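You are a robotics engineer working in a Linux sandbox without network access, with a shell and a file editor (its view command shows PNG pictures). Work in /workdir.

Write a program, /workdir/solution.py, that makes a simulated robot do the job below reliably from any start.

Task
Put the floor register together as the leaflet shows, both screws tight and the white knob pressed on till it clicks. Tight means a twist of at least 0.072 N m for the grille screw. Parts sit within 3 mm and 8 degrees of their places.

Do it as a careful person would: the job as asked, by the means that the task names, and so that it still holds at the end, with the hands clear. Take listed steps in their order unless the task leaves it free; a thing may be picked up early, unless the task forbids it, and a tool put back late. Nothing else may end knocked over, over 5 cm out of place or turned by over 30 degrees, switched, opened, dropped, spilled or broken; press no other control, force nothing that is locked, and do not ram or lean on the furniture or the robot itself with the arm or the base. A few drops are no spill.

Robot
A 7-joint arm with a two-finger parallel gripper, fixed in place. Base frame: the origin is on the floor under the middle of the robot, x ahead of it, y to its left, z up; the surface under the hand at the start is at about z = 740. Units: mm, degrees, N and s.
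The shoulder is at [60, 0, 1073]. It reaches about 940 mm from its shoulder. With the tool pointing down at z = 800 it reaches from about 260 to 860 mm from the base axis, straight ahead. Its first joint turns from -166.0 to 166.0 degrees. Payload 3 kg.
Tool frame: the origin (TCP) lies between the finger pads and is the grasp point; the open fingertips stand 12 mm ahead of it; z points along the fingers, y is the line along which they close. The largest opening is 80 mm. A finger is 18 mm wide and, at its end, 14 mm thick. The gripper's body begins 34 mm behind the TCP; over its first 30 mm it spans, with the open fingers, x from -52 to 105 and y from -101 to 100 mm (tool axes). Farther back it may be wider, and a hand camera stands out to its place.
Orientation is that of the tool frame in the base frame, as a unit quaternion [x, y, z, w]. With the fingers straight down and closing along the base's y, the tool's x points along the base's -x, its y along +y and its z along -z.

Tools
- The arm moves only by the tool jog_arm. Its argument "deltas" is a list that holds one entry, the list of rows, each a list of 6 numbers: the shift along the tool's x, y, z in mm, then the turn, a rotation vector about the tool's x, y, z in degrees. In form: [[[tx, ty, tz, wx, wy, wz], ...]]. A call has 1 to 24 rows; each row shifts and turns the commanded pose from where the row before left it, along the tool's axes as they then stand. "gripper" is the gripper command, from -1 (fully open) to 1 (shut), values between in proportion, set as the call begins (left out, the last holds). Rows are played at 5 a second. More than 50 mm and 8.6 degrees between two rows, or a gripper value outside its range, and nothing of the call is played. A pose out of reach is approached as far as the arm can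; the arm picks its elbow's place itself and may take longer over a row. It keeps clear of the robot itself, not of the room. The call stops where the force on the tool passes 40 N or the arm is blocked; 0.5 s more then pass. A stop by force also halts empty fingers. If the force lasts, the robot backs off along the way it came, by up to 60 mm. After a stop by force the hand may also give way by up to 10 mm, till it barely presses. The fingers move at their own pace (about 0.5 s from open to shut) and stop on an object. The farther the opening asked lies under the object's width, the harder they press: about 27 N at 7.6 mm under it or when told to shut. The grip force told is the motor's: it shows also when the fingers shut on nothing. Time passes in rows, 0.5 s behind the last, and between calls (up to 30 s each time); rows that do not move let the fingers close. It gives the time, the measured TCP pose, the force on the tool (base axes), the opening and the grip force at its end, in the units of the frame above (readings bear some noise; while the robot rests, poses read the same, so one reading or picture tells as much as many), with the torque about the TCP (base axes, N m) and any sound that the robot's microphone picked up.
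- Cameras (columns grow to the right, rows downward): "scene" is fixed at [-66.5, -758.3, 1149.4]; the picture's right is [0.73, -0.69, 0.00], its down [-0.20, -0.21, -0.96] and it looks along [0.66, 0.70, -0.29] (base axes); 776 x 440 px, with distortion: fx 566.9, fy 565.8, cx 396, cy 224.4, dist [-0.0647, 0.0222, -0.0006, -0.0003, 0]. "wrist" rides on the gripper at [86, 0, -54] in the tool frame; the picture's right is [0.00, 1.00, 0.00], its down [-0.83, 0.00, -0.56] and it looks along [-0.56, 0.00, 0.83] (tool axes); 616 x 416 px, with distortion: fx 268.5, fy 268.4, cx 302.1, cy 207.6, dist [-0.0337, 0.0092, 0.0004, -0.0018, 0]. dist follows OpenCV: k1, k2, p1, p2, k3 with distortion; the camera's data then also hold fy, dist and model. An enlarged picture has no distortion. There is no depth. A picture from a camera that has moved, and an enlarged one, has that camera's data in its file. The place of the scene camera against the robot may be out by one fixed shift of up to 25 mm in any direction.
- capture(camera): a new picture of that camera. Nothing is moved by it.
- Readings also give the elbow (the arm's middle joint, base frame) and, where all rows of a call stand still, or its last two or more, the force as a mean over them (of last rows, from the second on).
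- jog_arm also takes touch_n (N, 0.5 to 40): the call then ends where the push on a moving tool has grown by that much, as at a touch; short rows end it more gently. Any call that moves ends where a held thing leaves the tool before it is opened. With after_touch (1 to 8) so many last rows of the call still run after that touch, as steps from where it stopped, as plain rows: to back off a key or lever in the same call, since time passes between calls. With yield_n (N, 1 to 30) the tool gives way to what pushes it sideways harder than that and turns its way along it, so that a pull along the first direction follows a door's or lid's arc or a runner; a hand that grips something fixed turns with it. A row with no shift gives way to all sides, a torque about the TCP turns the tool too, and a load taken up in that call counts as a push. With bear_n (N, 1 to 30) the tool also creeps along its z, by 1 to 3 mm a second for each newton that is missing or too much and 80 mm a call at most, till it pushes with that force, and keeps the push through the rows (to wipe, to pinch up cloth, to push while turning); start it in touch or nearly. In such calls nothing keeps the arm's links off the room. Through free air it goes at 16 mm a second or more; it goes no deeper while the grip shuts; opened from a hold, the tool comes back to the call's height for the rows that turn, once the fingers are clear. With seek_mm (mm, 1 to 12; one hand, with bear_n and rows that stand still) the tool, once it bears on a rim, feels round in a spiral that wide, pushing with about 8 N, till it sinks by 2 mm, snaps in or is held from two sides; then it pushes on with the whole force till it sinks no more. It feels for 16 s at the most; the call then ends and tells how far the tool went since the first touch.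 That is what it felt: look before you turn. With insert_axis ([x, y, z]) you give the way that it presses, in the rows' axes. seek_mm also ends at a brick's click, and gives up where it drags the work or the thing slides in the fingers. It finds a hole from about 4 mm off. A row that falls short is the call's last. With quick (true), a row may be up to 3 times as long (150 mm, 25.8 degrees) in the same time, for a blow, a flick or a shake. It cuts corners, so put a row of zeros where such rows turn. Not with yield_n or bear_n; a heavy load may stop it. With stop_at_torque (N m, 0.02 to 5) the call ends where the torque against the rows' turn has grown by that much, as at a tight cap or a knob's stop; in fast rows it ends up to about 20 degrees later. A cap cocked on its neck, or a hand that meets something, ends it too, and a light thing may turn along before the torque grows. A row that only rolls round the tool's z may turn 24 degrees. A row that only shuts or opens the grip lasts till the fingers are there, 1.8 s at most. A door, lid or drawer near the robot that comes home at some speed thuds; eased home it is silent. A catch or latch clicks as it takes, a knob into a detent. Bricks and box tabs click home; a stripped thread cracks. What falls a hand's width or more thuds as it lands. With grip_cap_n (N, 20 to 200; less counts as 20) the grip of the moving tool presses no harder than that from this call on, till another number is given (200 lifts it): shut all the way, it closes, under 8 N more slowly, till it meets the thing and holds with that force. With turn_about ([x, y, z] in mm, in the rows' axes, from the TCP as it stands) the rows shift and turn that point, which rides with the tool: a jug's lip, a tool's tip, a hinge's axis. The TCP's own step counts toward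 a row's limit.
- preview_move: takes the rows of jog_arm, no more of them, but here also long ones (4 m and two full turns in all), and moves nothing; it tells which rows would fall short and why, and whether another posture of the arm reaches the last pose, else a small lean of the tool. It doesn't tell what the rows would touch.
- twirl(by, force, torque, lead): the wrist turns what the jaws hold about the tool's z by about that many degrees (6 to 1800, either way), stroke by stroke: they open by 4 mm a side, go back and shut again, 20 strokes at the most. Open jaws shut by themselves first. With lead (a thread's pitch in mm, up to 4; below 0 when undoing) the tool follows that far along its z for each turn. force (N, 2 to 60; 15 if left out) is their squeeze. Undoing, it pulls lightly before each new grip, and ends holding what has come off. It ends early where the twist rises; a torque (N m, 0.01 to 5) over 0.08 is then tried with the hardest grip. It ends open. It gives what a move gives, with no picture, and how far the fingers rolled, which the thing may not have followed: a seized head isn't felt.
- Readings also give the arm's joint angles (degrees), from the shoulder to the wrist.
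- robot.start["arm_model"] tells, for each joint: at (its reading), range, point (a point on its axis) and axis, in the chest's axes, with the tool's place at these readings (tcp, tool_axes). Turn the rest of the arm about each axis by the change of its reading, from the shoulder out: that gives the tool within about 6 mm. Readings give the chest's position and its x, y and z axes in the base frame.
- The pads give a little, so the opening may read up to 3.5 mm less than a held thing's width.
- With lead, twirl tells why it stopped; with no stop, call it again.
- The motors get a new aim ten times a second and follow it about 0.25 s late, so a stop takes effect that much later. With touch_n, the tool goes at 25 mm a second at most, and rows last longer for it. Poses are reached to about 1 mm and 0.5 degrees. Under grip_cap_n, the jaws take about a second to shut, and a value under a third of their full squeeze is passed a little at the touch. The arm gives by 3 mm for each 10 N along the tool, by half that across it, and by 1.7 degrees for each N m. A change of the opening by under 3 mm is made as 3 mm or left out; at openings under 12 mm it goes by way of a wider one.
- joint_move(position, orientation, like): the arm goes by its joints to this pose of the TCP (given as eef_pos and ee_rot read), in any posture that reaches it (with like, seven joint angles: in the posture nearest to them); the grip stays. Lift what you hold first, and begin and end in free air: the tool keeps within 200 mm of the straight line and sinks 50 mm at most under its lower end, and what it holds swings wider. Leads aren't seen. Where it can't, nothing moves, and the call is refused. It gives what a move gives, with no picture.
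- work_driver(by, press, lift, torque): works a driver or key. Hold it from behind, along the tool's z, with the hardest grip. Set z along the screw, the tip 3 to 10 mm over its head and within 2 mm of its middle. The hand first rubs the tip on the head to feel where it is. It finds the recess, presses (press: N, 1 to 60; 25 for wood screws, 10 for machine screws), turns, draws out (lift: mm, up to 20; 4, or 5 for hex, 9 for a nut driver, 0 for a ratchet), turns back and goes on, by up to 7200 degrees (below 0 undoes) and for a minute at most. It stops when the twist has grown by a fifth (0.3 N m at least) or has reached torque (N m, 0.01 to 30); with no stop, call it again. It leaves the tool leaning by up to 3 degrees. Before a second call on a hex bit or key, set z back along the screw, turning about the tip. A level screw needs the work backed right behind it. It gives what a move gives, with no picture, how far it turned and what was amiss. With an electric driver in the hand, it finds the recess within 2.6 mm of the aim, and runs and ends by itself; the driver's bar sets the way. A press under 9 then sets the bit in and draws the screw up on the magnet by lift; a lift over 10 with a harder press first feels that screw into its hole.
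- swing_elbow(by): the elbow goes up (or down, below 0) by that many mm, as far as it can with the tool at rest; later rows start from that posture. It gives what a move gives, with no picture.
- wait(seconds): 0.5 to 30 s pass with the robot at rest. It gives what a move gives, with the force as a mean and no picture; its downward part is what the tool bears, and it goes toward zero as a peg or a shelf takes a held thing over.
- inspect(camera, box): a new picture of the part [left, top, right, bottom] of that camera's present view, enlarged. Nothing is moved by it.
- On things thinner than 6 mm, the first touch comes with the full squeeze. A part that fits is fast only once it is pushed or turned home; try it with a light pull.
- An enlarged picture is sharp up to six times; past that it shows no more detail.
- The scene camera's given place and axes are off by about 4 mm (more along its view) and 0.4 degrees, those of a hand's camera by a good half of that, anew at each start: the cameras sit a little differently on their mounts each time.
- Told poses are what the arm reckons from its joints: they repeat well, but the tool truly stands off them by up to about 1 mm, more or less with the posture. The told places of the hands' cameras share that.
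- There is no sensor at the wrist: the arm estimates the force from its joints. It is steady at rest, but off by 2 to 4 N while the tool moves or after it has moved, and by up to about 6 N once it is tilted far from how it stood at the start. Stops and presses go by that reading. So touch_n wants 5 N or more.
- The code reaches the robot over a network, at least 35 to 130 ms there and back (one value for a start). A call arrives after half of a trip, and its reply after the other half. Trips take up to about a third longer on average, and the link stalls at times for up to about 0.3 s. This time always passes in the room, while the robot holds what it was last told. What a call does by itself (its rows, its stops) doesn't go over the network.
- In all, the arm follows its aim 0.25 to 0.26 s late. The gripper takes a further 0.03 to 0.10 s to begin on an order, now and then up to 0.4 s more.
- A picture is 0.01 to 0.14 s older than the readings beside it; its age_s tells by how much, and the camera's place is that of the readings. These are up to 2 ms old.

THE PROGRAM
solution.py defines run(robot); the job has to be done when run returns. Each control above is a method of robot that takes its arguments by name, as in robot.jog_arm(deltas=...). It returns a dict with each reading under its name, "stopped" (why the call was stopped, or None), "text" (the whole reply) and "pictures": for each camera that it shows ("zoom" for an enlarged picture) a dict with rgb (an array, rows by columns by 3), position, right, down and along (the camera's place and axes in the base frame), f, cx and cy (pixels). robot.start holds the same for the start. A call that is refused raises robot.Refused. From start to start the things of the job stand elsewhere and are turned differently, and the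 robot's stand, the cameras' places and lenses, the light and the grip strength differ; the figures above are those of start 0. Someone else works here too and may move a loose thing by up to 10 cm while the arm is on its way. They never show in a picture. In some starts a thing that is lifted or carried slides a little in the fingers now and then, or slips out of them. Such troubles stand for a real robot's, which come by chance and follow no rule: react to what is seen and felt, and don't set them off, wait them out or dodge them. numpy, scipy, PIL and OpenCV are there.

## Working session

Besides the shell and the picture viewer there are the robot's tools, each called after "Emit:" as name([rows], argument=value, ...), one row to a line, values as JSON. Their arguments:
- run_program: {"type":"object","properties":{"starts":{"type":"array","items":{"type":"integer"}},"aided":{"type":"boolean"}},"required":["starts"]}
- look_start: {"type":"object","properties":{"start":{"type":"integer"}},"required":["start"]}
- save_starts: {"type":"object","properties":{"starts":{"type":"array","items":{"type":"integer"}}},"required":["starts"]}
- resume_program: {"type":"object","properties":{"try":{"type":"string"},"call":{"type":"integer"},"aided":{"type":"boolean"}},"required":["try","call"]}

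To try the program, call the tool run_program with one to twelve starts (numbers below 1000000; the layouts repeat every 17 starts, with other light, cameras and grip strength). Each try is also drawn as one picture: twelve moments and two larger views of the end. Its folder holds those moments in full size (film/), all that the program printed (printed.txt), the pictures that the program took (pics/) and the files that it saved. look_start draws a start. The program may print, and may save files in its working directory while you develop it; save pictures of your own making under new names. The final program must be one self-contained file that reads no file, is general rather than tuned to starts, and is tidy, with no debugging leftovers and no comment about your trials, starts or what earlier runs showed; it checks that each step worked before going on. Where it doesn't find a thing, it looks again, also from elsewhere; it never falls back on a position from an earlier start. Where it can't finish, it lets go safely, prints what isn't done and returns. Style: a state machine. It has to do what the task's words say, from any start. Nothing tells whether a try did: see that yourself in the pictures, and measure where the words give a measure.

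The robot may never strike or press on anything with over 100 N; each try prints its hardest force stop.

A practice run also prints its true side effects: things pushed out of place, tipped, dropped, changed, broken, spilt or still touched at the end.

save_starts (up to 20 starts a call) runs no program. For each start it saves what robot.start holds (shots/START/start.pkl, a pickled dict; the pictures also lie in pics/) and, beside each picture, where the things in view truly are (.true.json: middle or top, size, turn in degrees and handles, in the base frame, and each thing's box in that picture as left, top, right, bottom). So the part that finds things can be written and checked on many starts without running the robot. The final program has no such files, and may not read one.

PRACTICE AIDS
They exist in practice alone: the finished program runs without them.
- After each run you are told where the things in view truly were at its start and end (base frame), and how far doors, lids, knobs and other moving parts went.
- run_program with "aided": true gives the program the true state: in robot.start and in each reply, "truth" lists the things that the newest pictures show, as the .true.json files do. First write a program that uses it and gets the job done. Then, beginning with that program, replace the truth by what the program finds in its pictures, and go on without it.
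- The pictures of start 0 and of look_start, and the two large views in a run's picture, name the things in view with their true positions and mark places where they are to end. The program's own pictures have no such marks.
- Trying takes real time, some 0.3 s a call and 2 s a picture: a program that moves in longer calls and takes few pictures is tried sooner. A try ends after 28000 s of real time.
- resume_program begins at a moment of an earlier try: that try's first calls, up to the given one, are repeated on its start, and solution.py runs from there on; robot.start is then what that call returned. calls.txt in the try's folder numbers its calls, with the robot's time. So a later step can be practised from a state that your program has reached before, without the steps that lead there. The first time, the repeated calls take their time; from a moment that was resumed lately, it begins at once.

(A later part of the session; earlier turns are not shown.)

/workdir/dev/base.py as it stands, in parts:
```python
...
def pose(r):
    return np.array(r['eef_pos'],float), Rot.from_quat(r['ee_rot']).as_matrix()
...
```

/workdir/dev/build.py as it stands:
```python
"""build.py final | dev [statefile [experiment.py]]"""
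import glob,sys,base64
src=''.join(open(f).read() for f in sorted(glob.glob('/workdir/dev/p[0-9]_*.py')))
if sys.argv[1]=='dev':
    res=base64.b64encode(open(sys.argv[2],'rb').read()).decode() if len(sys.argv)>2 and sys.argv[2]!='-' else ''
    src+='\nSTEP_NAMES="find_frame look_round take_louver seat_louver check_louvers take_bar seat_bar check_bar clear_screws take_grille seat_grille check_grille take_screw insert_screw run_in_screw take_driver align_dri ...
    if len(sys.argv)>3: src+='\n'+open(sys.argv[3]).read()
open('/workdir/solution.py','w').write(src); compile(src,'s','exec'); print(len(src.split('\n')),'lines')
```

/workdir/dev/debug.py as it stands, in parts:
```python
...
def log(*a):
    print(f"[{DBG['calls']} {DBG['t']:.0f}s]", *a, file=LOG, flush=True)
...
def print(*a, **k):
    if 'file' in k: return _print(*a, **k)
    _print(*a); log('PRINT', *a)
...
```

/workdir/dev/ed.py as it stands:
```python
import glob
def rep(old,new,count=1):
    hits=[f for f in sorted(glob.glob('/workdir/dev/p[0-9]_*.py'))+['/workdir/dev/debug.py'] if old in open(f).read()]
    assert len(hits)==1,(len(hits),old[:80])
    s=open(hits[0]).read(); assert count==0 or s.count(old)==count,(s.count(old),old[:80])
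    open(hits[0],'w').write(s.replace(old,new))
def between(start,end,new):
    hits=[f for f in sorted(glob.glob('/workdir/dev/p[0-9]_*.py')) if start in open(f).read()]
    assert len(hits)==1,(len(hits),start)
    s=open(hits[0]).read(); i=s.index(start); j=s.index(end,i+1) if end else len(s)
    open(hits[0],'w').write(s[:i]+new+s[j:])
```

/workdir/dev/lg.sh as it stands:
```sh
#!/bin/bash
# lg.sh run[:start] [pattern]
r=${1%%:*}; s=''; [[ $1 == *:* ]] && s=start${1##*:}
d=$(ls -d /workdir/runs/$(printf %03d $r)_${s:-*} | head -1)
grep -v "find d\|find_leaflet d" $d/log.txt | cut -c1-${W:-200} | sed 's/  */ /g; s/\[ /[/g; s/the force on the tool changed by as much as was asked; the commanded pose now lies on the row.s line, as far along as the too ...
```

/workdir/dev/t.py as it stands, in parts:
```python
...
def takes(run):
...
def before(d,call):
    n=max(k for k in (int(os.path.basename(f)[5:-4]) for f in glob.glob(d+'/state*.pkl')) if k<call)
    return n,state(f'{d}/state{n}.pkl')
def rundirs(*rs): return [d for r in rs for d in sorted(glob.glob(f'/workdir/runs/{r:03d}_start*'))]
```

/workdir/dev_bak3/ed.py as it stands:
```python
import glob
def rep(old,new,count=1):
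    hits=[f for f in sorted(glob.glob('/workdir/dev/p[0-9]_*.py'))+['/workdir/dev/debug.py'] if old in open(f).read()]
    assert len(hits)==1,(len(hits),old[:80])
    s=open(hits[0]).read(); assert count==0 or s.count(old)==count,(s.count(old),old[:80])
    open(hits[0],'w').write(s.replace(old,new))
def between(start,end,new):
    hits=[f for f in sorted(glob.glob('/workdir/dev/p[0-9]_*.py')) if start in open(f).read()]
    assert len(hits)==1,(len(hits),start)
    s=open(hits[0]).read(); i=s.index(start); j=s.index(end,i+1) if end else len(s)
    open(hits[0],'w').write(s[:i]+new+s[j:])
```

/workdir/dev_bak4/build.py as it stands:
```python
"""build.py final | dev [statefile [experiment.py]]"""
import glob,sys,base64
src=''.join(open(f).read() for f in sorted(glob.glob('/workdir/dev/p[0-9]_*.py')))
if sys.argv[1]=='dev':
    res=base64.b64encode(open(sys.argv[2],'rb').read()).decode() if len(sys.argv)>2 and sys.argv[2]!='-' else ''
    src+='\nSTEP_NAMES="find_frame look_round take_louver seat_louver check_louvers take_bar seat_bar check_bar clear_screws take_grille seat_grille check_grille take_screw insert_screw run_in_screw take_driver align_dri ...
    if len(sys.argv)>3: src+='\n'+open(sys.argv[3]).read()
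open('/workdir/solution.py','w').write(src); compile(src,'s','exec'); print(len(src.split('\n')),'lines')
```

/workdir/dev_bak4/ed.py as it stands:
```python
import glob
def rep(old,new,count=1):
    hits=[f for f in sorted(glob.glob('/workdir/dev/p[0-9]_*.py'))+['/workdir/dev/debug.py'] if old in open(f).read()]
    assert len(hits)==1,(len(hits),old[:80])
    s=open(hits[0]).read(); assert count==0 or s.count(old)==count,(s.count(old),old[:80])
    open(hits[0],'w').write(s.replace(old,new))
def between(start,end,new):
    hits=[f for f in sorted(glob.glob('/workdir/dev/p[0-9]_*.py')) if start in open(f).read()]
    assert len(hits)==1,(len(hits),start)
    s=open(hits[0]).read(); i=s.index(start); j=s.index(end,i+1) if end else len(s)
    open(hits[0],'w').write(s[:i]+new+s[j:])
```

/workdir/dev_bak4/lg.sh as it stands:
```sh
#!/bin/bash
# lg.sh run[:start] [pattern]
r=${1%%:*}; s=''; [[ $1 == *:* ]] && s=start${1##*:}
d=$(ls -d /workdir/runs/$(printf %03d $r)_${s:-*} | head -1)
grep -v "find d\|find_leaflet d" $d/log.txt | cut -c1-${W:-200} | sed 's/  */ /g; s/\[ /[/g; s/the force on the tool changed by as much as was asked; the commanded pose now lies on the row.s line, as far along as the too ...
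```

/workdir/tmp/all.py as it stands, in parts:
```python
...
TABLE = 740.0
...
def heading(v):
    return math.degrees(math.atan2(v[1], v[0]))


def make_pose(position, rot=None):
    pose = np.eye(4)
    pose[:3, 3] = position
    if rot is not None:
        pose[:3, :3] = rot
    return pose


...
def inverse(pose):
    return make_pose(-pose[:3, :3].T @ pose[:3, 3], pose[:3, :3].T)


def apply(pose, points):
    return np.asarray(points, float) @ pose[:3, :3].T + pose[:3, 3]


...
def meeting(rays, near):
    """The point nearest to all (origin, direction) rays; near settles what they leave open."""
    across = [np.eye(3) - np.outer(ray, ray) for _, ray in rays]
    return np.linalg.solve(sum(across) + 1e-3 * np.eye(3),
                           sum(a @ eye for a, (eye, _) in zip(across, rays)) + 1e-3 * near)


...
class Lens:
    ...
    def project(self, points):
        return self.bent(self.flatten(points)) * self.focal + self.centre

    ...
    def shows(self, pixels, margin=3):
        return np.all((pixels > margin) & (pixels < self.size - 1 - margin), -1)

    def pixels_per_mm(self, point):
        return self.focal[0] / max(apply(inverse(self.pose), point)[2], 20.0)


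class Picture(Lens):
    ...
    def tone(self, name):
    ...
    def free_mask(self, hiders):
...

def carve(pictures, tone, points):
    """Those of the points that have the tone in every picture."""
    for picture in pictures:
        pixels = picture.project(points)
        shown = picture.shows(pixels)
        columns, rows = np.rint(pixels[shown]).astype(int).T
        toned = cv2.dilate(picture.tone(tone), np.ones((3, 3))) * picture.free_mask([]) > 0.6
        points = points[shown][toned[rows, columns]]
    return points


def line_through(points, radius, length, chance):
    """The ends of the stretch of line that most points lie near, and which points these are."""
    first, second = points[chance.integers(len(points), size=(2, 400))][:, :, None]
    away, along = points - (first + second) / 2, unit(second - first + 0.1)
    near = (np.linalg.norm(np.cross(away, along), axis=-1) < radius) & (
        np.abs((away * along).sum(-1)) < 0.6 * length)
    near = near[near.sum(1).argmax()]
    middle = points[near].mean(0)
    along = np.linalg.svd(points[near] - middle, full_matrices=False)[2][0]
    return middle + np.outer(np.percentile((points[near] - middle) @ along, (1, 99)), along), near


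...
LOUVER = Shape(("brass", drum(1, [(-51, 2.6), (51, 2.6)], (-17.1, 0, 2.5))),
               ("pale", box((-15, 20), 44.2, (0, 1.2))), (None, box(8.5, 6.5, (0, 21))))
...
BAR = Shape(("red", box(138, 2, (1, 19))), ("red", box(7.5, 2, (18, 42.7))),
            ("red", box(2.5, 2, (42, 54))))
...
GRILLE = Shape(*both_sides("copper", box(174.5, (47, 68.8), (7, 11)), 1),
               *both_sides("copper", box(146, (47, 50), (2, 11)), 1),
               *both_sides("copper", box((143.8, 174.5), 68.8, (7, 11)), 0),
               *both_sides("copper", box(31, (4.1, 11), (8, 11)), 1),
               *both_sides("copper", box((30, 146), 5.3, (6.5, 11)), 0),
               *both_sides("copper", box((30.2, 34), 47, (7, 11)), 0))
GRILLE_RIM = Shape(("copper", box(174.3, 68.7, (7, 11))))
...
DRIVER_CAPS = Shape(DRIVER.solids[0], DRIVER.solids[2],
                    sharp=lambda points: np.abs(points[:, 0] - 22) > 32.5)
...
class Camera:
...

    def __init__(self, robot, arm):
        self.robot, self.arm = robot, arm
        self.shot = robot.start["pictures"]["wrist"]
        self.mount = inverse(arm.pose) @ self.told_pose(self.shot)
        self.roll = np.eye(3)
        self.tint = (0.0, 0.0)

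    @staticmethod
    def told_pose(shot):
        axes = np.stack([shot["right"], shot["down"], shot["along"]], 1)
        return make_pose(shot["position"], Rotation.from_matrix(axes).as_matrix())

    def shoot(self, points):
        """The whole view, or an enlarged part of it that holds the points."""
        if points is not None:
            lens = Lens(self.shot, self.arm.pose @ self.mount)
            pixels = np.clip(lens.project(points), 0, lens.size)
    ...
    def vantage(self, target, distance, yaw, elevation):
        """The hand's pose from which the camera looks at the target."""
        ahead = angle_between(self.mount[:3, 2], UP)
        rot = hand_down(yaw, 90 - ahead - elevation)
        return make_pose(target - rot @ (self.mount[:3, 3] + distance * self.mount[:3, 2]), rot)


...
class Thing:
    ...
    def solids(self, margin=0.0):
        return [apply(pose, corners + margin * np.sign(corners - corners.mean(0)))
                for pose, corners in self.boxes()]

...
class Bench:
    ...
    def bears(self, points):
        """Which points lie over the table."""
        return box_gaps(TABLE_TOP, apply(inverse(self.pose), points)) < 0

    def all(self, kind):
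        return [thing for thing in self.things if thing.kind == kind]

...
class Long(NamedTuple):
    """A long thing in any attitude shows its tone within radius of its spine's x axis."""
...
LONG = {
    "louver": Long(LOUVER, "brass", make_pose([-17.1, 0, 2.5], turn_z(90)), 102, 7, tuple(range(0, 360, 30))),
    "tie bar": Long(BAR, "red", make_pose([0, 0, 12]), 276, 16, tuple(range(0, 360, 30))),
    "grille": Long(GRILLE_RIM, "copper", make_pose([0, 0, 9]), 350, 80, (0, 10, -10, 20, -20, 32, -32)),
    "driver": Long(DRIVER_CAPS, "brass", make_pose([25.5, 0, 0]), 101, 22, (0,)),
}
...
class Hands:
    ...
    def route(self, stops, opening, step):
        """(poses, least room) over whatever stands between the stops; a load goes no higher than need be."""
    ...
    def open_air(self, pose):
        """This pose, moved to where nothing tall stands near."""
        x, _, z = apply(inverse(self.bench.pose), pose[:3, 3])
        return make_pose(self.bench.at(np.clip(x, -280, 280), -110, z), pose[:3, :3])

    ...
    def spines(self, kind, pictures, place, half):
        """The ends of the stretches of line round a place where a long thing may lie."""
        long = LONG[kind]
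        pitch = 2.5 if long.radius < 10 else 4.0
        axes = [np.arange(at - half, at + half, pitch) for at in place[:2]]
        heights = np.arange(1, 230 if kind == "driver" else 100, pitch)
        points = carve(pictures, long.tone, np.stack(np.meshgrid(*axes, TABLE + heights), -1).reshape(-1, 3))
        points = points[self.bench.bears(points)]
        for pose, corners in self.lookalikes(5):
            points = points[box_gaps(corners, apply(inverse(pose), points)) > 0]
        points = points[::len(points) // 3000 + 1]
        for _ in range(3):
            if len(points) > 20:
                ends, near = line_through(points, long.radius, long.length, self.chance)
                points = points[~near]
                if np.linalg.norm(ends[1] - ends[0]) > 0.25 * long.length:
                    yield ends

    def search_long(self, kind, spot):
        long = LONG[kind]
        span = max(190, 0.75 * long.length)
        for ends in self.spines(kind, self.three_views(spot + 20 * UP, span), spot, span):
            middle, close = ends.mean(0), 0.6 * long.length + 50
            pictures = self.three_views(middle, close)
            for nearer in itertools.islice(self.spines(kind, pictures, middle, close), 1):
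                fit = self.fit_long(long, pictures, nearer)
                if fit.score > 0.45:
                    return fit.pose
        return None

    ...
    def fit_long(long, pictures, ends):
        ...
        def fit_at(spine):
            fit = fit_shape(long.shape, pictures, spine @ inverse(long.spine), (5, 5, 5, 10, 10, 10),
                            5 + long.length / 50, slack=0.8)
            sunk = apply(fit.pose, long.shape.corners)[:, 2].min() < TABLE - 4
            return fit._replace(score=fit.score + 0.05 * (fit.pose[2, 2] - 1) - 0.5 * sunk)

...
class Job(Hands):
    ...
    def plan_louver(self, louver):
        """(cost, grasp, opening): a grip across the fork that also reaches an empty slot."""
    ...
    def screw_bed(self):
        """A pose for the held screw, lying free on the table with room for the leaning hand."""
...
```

View /workdir/tmp/a.png

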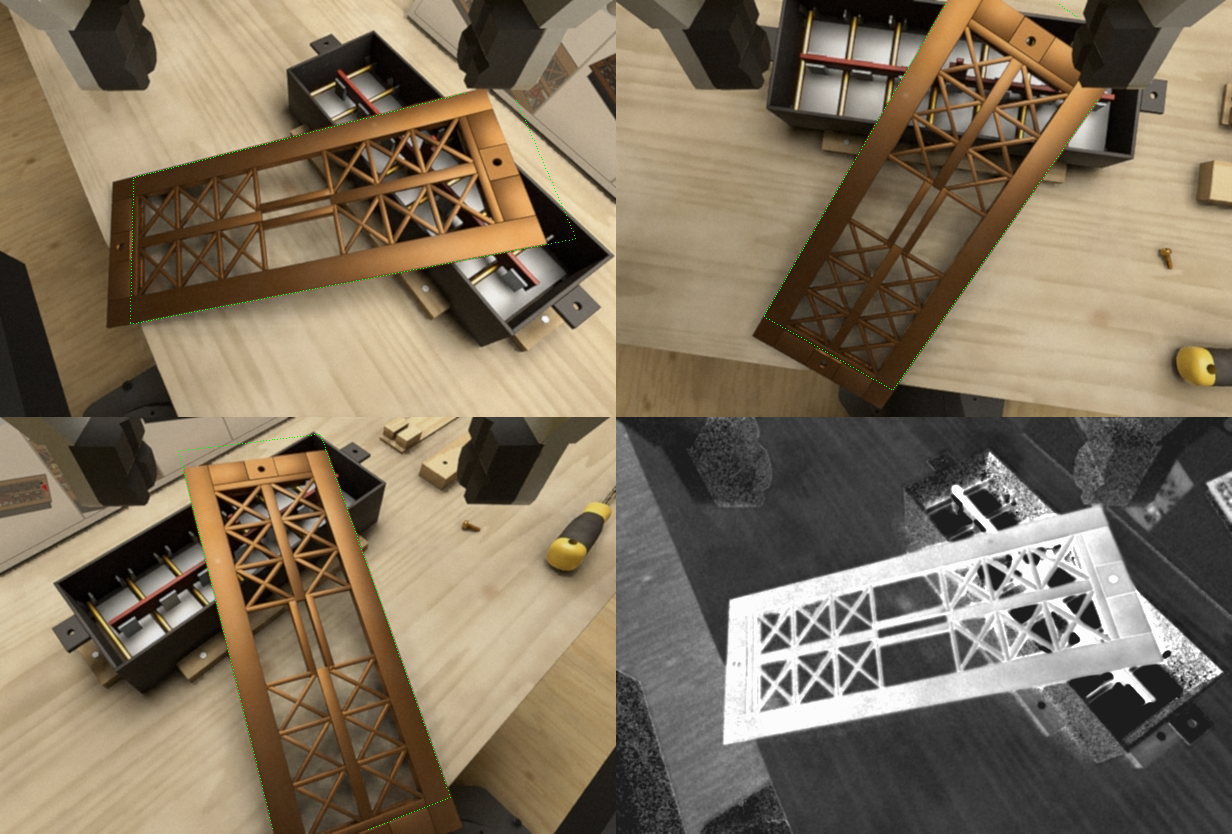

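```bash
cd /workdir && cat > tmp/e1.py <<'E'
exec(open('/workdir/dev/ed.py').read())
rep('''    @staticmethod
    def fit_long(long, pictures, ends):''','''    def fit_long(self, long, pictures, ends):''')
rep('''            sunk = apply(fit.pose, long.shape.corners)[:, 2].min() < TABLE - 4
''','''            corners = apply(fit.pose, long.shape.corners)
            sunk = np.any((corners[:, 2] < TABLE - 4) & self.bench.bears(corners))
''')
rep('''"grille": Long(GRILLE_RIM,''','''"grille": Long(GRILLE,''')
E
python3 tmp/e1.py; cat > tmp/t1.py <<'E'
exec(open('/workdir/dev/t.py').read())
d='/workdir/runs/046_start154'
T=[p for p in takes(d) if p.step=='find_stray' and 275<p.call<560]
for last in (296,319,346,373,396,423,450,519,551):
    P=[p for p in T if last-7<p.call<=last]; n,job=before(d,last)
    mid=np.array([447,54,780.]); t0=time.time()
    for ends in itertools.islice(job.spines('grille',P,mid,260),1):
        f=job.fit_long(LONG['grille'],P,ends); print(last,len(P),round(f.score,2),f.pose[:3,3],f.pose[:3,0],f.pose[:3,2],round(time.time()-t0,1))
E
python3 tmp/t1.py;  W=260 dev/lg.sh 46:148 "fit_long\|SEARCH\|STEP\|TROUB" | sed -n '/\[153 /,$p' | sed 's/ d \[[^]]*\]//' | head -60 | cut -c1-150
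```

```text
296 3 0.54 [420.69  65.5  775.17] [ 0.88 -0.42  0.24] [-0.26  0.01  0.97] 10.4
319 3 0.55 [420.15  66.64 774.92] [ 0.88 -0.41  0.24] [-0.25  0.01  0.97] 21.1
346 3 0.56 [420.24  66.37 775.04] [ 0.88 -0.41  0.24] [-0.26  0.01  0.97] 9.0
373 3 0.55 [419.95  66.85 774.7 ] [-0.88  0.42 -0.23] [-0.25  0.01  0.97] 20.3
396 3 0.56 [419.94  66.47 775.07] [ 0.88 -0.41  0.24] [-0.26  0.01  0.97] 21.8
423 3 0.52 [420.32  66.52 775.61] [-0.88  0.41 -0.23] [-0.24  0.02  0.97] 10.3
450 3 0.53 [420.01  66.88 775.34] [-0.88  0.42 -0.24] [-0.25  0.02  0.97] 20.2
519 3 0.56 [420.02  66.77 775.19] [-0.88  0.42 -0.24] [-0.26  0.01  0.97] 21.3
551 3 0.74 [372.72 233.73 737.97] [ 0. -1.  0.] [-0.01  0.    1.  ] 19.9
[153 231s] TROUBLE seat_louver the louver does not go down into its notches
[162 248s] STEP find_stray
[181 277s] fit#59 LOUVER fit_long[0.29, 0.28, 0.24, 0.23, 0.23] score 0.34 n 482 at [625.23 628.83 818.99] 26.4
[190 294s] TROUBLE find_stray no free way for the hand
[192 298s] STEP find_stray
[211 330s] fit#60 LOUVER fit_long[0.24, 0.24, 0.23, 0.23, 0.22] score 0.29 n 532 at [622.96 632.71 815.85] 42.4
[220 347s] TROUBLE find_stray no free way for the hand
[222 351s] STEP find_stray
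[241 383s] fit#61 LOUVER fit_long[0.26, 0.25, 0.24, 0.23, 0.22] score 0.31 n 454 at [618.54 636.6 824.76] 58.9
[259 413s] fit#62 LOUVER fit_long[0.26, 0.24, 0.23, 0.22, 0.22] score 0.31 n 463 at [621.7 634.61 818.17] 51.4
[278 448s] TROUBLE find_stray no free way for the hand
[280 452s] STEP find_stray
[299 483s] fit#63 LOUVER fit_long[0.27, 0.26, 0.25, 0.24, 0.24] score 0.32 n 482 at [625.13 629.04 830.14] 28.7
[308 501s] TROUBLE find_stray no free way for the hand
[310 505s] STEP find_stray
[329 536s] fit#64 LOUVER fit_long[0.28, 0.27, 0.25, 0.25, 0.25] score 0.33 n 416 at [619.51 636.58 833.86] 58.3
[347 567s] fit#65 LOUVER fit_long[0.24, 0.22, 0.21, 0.2, 0.2] score 0.29 n 530 at [624.41 630.06 819.71] 35.9
[366 601s] TROUBLE find_stray no free way for the hand
[368 605s] STEP find_stray
[387 636s] fit#66 LOUVER fit_long[0.28, 0.26, 0.25, 0.23, 0.22] score 0.33 n 432 at [623.77 631.28 818.15] 18.8
[396 653s] fit#67 LOUVER fit_long[0.27, 0.25, 0.24, 0.23, 0.23] score 0.32 n 504 at [624.14 630.69 821.8 ] 28.6
[405 670s] fit#68 LOUVER fit_long[0.22, 0.2, 0.18, 0.17, 0.16] score 0.24 n 425 at [561.06 611.64 852.71] -83.6
[424 704s] fit#69 LOUVER fit_long[0.27, 0.27, 0.25, 0.25, 0.23] score 0.32 n 494 at [623.64 630.36 815.77] 30.2
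[433 722s] TROUBLE find_stray no free way for the hand
[435 726s] STEP find_stray
[454 758s] fit#70 LOUVER fit_long[0.27, 0.25, 0.25, 0.25, 0.24] score 0.32 n 498 at [623.73 630.87 815.8 ] 28.6
[463 775s] fit#71 LOUVER fit_long[0.23, 0.23, 0.22, 0.22, 0.2] score 0.28 n 479 at [624.29 629.35 816.81] 14.5
[472 792s] fit#72 LOUVER fit_long[0.26, 0.25, 0.24, 0.23, 0.22] score 0.31 n 508 at [623.46 629. 821.91] 28.7
[491 827s] TROUBLE find_stray no free way for the hand
[493 832s] STEP find_stray
[512 863s] fit#73 LOUVER fit_long[0.26, 0.23, 0.23, 0.23, 0.22] score 0.31 n 522 at [624.17 630.23 819.44] 34.1
[521 880s] fit#74 LOUVER fit_long[0.29, 0.27, 0.27, 0.27, 0.27] score 0.34 n 487 at [622.5 634.3 816.45] 43.8
[549 929s] TROUBLE find_stray no free way for the hand
[551 933s] STEP find_stray
[570 965s] fit#75 LOUVER fit_long[0.26, 0.24, 0.23, 0.22, 0.22] score 0.31 n 513 at [624.53 629.77 820.26] 28.8
[579 982s] fit#76 LOUVER fit_long[0.26, 0.25, 0.23, 0.23, 0.22] score 0.31 n 506 at [624.32 630.81 821.97] 28.8
[588 999s] fit#77 LOUVER fit_long[0.22, 0.22, 0.18, 0.17, 0.17] score 0.24 n 441 at [555.49 611.91 853.76] -87.1
[607 1034s] fit#78 LOUVER fit_long[0.26, 0.25, 0.24, 0.24, 0.23] score 0.30 n 423 at [619.07 636.6 829.61] 58.5
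[616 1052s] fit#79 LOUVER fit_long[0.24, 0.23, 0.23, 0.22, 0.22] score 0.25 n 495 at [601.49 639.31 842.9 ] 102.3
[625 1069s] fit#80 LOUVER fit_long[0.24, 0.22, 0.22, 0.21, 0.2] score 0.29 n 557 at [623.33 629.14 814.15] 36.3
[643 1102s] fit#81 LOUVER fit_long[0.99, 0.99, 0.99, 0.99, 0.99] score 0.99 n 756 at [497.31 276.21 740.58] -103.4
[643 1102s] SEARCH louver [-427.87 72.24 3.42] -> (array([-226.88, -48.94, 0.58]), 'x', array([0.97, -0.23, 0.02]), 'z', array([-0.02, -0.01, 1. ])) [
[643 1102s] STEP take_louver
[653 1127s] STEP seat_louver
[667 1150s] STEP take_louver
[676 1164s] STEP seat_louver
[689 1185s] STEP take_louver
[698 1199s] STEP seat_louver
[711 1220s] STEP take_louver
[714 1224s] TROUBLE take_louver the louver is not where it was
[716 1228s] STEP find_stray
[734 1256s] fit#95 LOUVER fit_long[0.45, 0.45, 0.44, 0.44, 0.42] score 0.48 n 284 at [561.71 62.05 789.67] -99.7
[734 1256s] SEARCH louver [-225.78 -46.87 0. ] -> (array([-12.86, 15.93, 49.67]), 'x', array([0.96, -0.16, 0.25]), 'z', array([-0.02, 0.81, 0.59])) []
[734 1256s] STEP take_stray
[743 1280s] TROUBLE take_stray the fingers missed the louver
[745 1284s] STEP find_stray
[764 1315s] fit#96 LOUVER fit_long[0.13, 0.13, 0.13, 0.12, 0.12] score 0.16 n 651 at [634.81 -56.04 763.13] -58.8
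[773 1332s] fit#97 LOUVER fit_long[0.21, 0.2, 0.2, 0.19, 0.19] score 0.21 n 407 at [579.63 93.48 759.72] -120.6
[782 1351s] fit#98 LOUVER fit_long[0.53, 0.49, 0.48, 0.48, 0.47] score 0.54 n 568 at [526.27 71.48 835.64] -85.6
[782 1351s] SEARCH louver [-12.86 15.93 49.67] -> (array([-22.21, -19.53, 95.64]), 'x', array([0.68, 0.05, 0.73]), 'z', array([-0.73, 0.03, 0.68])) []
```

```bash
cd /workdir && cat > tmp/e1.py <<'E'
exec(open('/workdir/dev/ed.py').read())
between('def carve(','def line_through(','''def carve(pictures, tone, points, widest, hiders):
    """Those of the points that have the tone in every picture, in a patch no wider than widest."""
    middle = points.mean(0)
    for picture in pictures:
        level = picture.tone(tone)
        size = int(widest * picture.pixels_per_mm(middle))
        level = level - np.maximum(cv2.morphologyEx(level, cv2.MORPH_OPEN, np.ones((size, size))), 0)
        toned = cv2.dilate(level, np.ones((3, 3))) * picture.free_mask(hiders) > 0.55
        pixels = picture.project(points)
        shown = picture.shows(pixels)
        columns, rows = np.rint(pixels[shown]).astype(int).T
        points = points[shown][toned[rows, columns]]
    return points


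''')
rep('''        points = carve(pictures, long.tone, np.stack(np.meshgrid(*axes, TABLE + heights), -1).reshape(-1, 3))
''','''        points = np.stack(np.meshgrid(*axes, TABLE + heights), -1).reshape(-1, 3)
        rods = [thing.solids(1)[0] for thing in self.bench.things if "louver" in thing.kind]
        points = carve(pictures, long.tone, points, min(2.5 * long.radius + 8, 80), rods)
''')
rep('''                if fit.score > 0.45:
                    return fit.pose
''','''                known = any(np.linalg.norm(thing.place - fit.pose[:3, 3]) < 8 for thing in self.bench.things
                            if kind in thing.kind)
                if fit.score > 0.45 and not known:
                    return fit.pose
''')
E
python3 tmp/e1.py; cat > tmp/t1.py <<'E'
exec(open('/workdir/dev/t.py').read())
import re
for d in rundirs(46):
    L=open(d+'/log.txt').read(); T=None
    F=re.findall(r'\[(\d+) \d+s\]   fit#\d+ (LOUVER|BAR|DRIVER_CAPS) fit_long.* score ([\d.]+) n \d+ at \[(.*?)\]',L)
    if '148' in d: F=[f for f in F if not 220<int(f[0])<640][:14]
    for call,name,sc,at in F:
        T=T or takes(d); call=int(call); at=np.array(at.split(),float); kind={'LOUVER':'louver','BAR':'tie bar','DRIVER_CAPS':'driver'}[name]
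        P=[p for p in T if p.call<=call][-3:]; n,job=before(d,call); t0=time.time(); long=LONG[kind]
        mid=meeting([(p.eye,p.pose[:3,2]) for p in P],at); r='none'
        for ends in itertools.islice(job.spines(kind,P,mid,.6*long.length+50),1):
            f=job.fit_long(long,P,ends); r=(round(f.score,2),f.pose[:3,3])
        print(d[-3:],call,kind,'was',sc,at,'now',r,round(time.time()-t0,1))
d='/workdir/runs/046_start148'; T=[p for p in takes(d) if 162<p.call<175][:3]; n,job=before(d,170)
print(job.stray.place,list(job.spines('louver',T,job.stray.place,190)))
E
python3 tmp/t1.py
```

```text
148 181 louver was 0.34 [625.23 628.83 818.99] now none 0.1
148 211 louver was 0.29 [622.96 632.71 815.85] now none 0.1
148 643 louver was 0.99 [497.31 276.21 740.58] now none 0.1
148 734 louver was 0.48 [561.71  62.05 789.67] now none 0.1
148 764 louver was 0.16 [634.81 -56.04 763.13] now none 0.1
148 773 louver was 0.21 [579.63  93.48 759.72] now none 0.1
148 782 louver was 0.54 [526.27  71.48 835.64] now none 0.1
148 810 louver was 0.22 [555.   139.19 778.12] now none 0.1
148 828 louver was 0.35 [562.83  28.98 790.  ] now none 0.1
148 846 louver was 0.17 [625.03 -30.61 761.05] now none 0.1
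148 855 louver was 0.42 [598.3   85.66 776.77] now (np.float64(0.39), array([521.15,  73.04, 754.74])) 4.5
148 864 louver was 0.34 [521.06 144.54 753.85] now none 0.1
148 909 louver was 0.15 [637.14 -60.82 756.62] now none 0.1
148 927 louver was 0.27 [ 315.96 -244.8   801.26] now (np.float64(0.24), array([ 315.95, -244.98,  801.18])) 4.6
150 223 tie bar was 0.72 [ 708.18 -301.69  746.88] now (np.float64(0.8), array([ 711.97, -300.15,  750.29])) 5.6
155 43 louver was 0.99 [355.14 492.2  740.41] now (np.float64(0.99), array([355.14, 492.2 , 740.41])) 2.1
155 146 louver was 0.99 [357.12 530.17 739.74] now (np.float64(0.99), array([357.12, 530.18, 739.73])) 2.0
155 176 louver was 0.99 [409.92 299.25 750.91] now (np.float64(0.99), array([409.92, 299.25, 750.92])) 4.9
155 209 louver was 0.98 [376.17 369.6  739.85] now (np.float64(0.98), array([376.17, 369.6 , 739.85])) 2.1
155 545 driver was 0.89 [ 378.33 -148.45  757.08] now (np.float64(0.88), array([ 378.45, -148.42,  756.68])) 0.6
155 600 driver was 0.83 [591.53 333.15 809.39] now (np.float64(0.83), array([591.6 , 333.15, 809.32])) 0.6
155 634 driver was 0.69 [ 345.55 -146.12  756.67] now (np.float64(0.69), array([ 345.57, -146.12,  756.56])) 0.7
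155 658 driver was 0.73 [ 345.7  -146.32  757.74] now (np.float64(0.73), array([ 345.72, -146.31,  757.61])) 0.7
157 144 louver was 0.95 [384.37 513.99 740.02] now (np.float64(0.95), array([384.37, 513.99, 740.02])) 2.2
159 416 driver was 0.83 [ 432.   -260.53  755.6 ] now (np.float64(0.83), array([ 431.99, -260.53,  755.63])) 0.6
159 451 driver was 0.90 [ 418.89 -334.73  756.99] now (np.float64(0.91), array([ 418.89, -334.73,  757.  ])) 0.6
159 561 driver was 0.89 [ 414.79 -335.16  756.89] now (np.float64(0.9), array([ 414.81, -335.17,  756.86])) 0.7
159 593 driver was 0.78 [ 431.54 -259.22  755.47] now (np.float64(0.79), array([ 431.58, -259.2 ,  755.33])) 0.7
160 90 louver was 0.95 [242.18 463.76 739.66] now (np.float64(0.95), array([242.18, 463.76, 739.66])) 2.1
160 439 driver was 0.79 [625.06 132.92 756.15] now (np.float64(0.82), array([625.05, 132.9 , 756.12])) 0.6
160 472 driver was 0.83 [641.62 107.58 756.82] now (np.float64(0.84), array([641.65, 107.46, 756.66])) 0.6
160 554 driver was 0.92 [636.39 106.88 756.93] now (np.float64(0.92), array([636.44, 106.88, 756.82])) 0.6
160 586 driver was 0.91 [595.78 140.44 756.45] now (np.float64(0.9), array([595.77, 140.45, 756.4 ])) 0.6
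160 619 driver was 0.87 [598.53 138.9  756.06] now (np.float64(0.88), array([598.53, 138.93, 756.02])) 0.6
[618.92 476.94 743.42] [array([[569.39, 461.74, 743.58],
       [649.03, 519.34, 744.94]])]
```

```bash
cd /workdir && python3 dev/lint.py | grep -v "unused local\|undefined log"; python3 dev/build.py dev; cat > tmp/t1.py <<'E'
exec(open('/workdir/dev/t.py').read())
d='/workdir/runs/046_start148'; n,job=before(d,170); job.held=None
a=job.camera.vantage(job.bench.at(-450,90),270,heading(job.bench.at(-450,90))+50,62); b=job.camera.vantage(job.bench.at(-450,90),270,heading(job.bench.at(-450,90))-50,62)
t0=time.time(); print(job.route([a,b],80,40)[1],job.route([a,job.open_air(a),job.open_air(b),b],80,40)[1],time.time()-t0)
d='/workdir/runs/046_start157'; n,job=before(d,266); job.held=Thing('screw',make_pose([0,0,9])); t0=time.time(); print(apply(inverse(job.bench.pose),job.screw_bed()[:3,3]),time.time()-t0)
d='/workdir/runs/046_start152'; n,job=before(d,41); print([(l.place,job.plan_louver(l) is not None) for l in job.bench.all('louver')])
E
python3 tmp/t1.py
```

```text
used once: []
unknown attrs: {'TONES'}
long lines 7 of 2382
2531 lines
19.778362647015797 19.778362647015797 0.08508563041687012
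[-220.  -170.     4.4] 0.61669921875
[(array([614.45, 635.68, 740.  ]), False), (array([386.13, 648.7 , 740.  ]), True), (array([342.82, 487.93, 740.  ]), True), (array([557.14, 460.  , 740.  ]), True), (array([354.14, 407.02, 740.  ]), True), (array([459.84, 715.8 , 740.  ]), True)]
```

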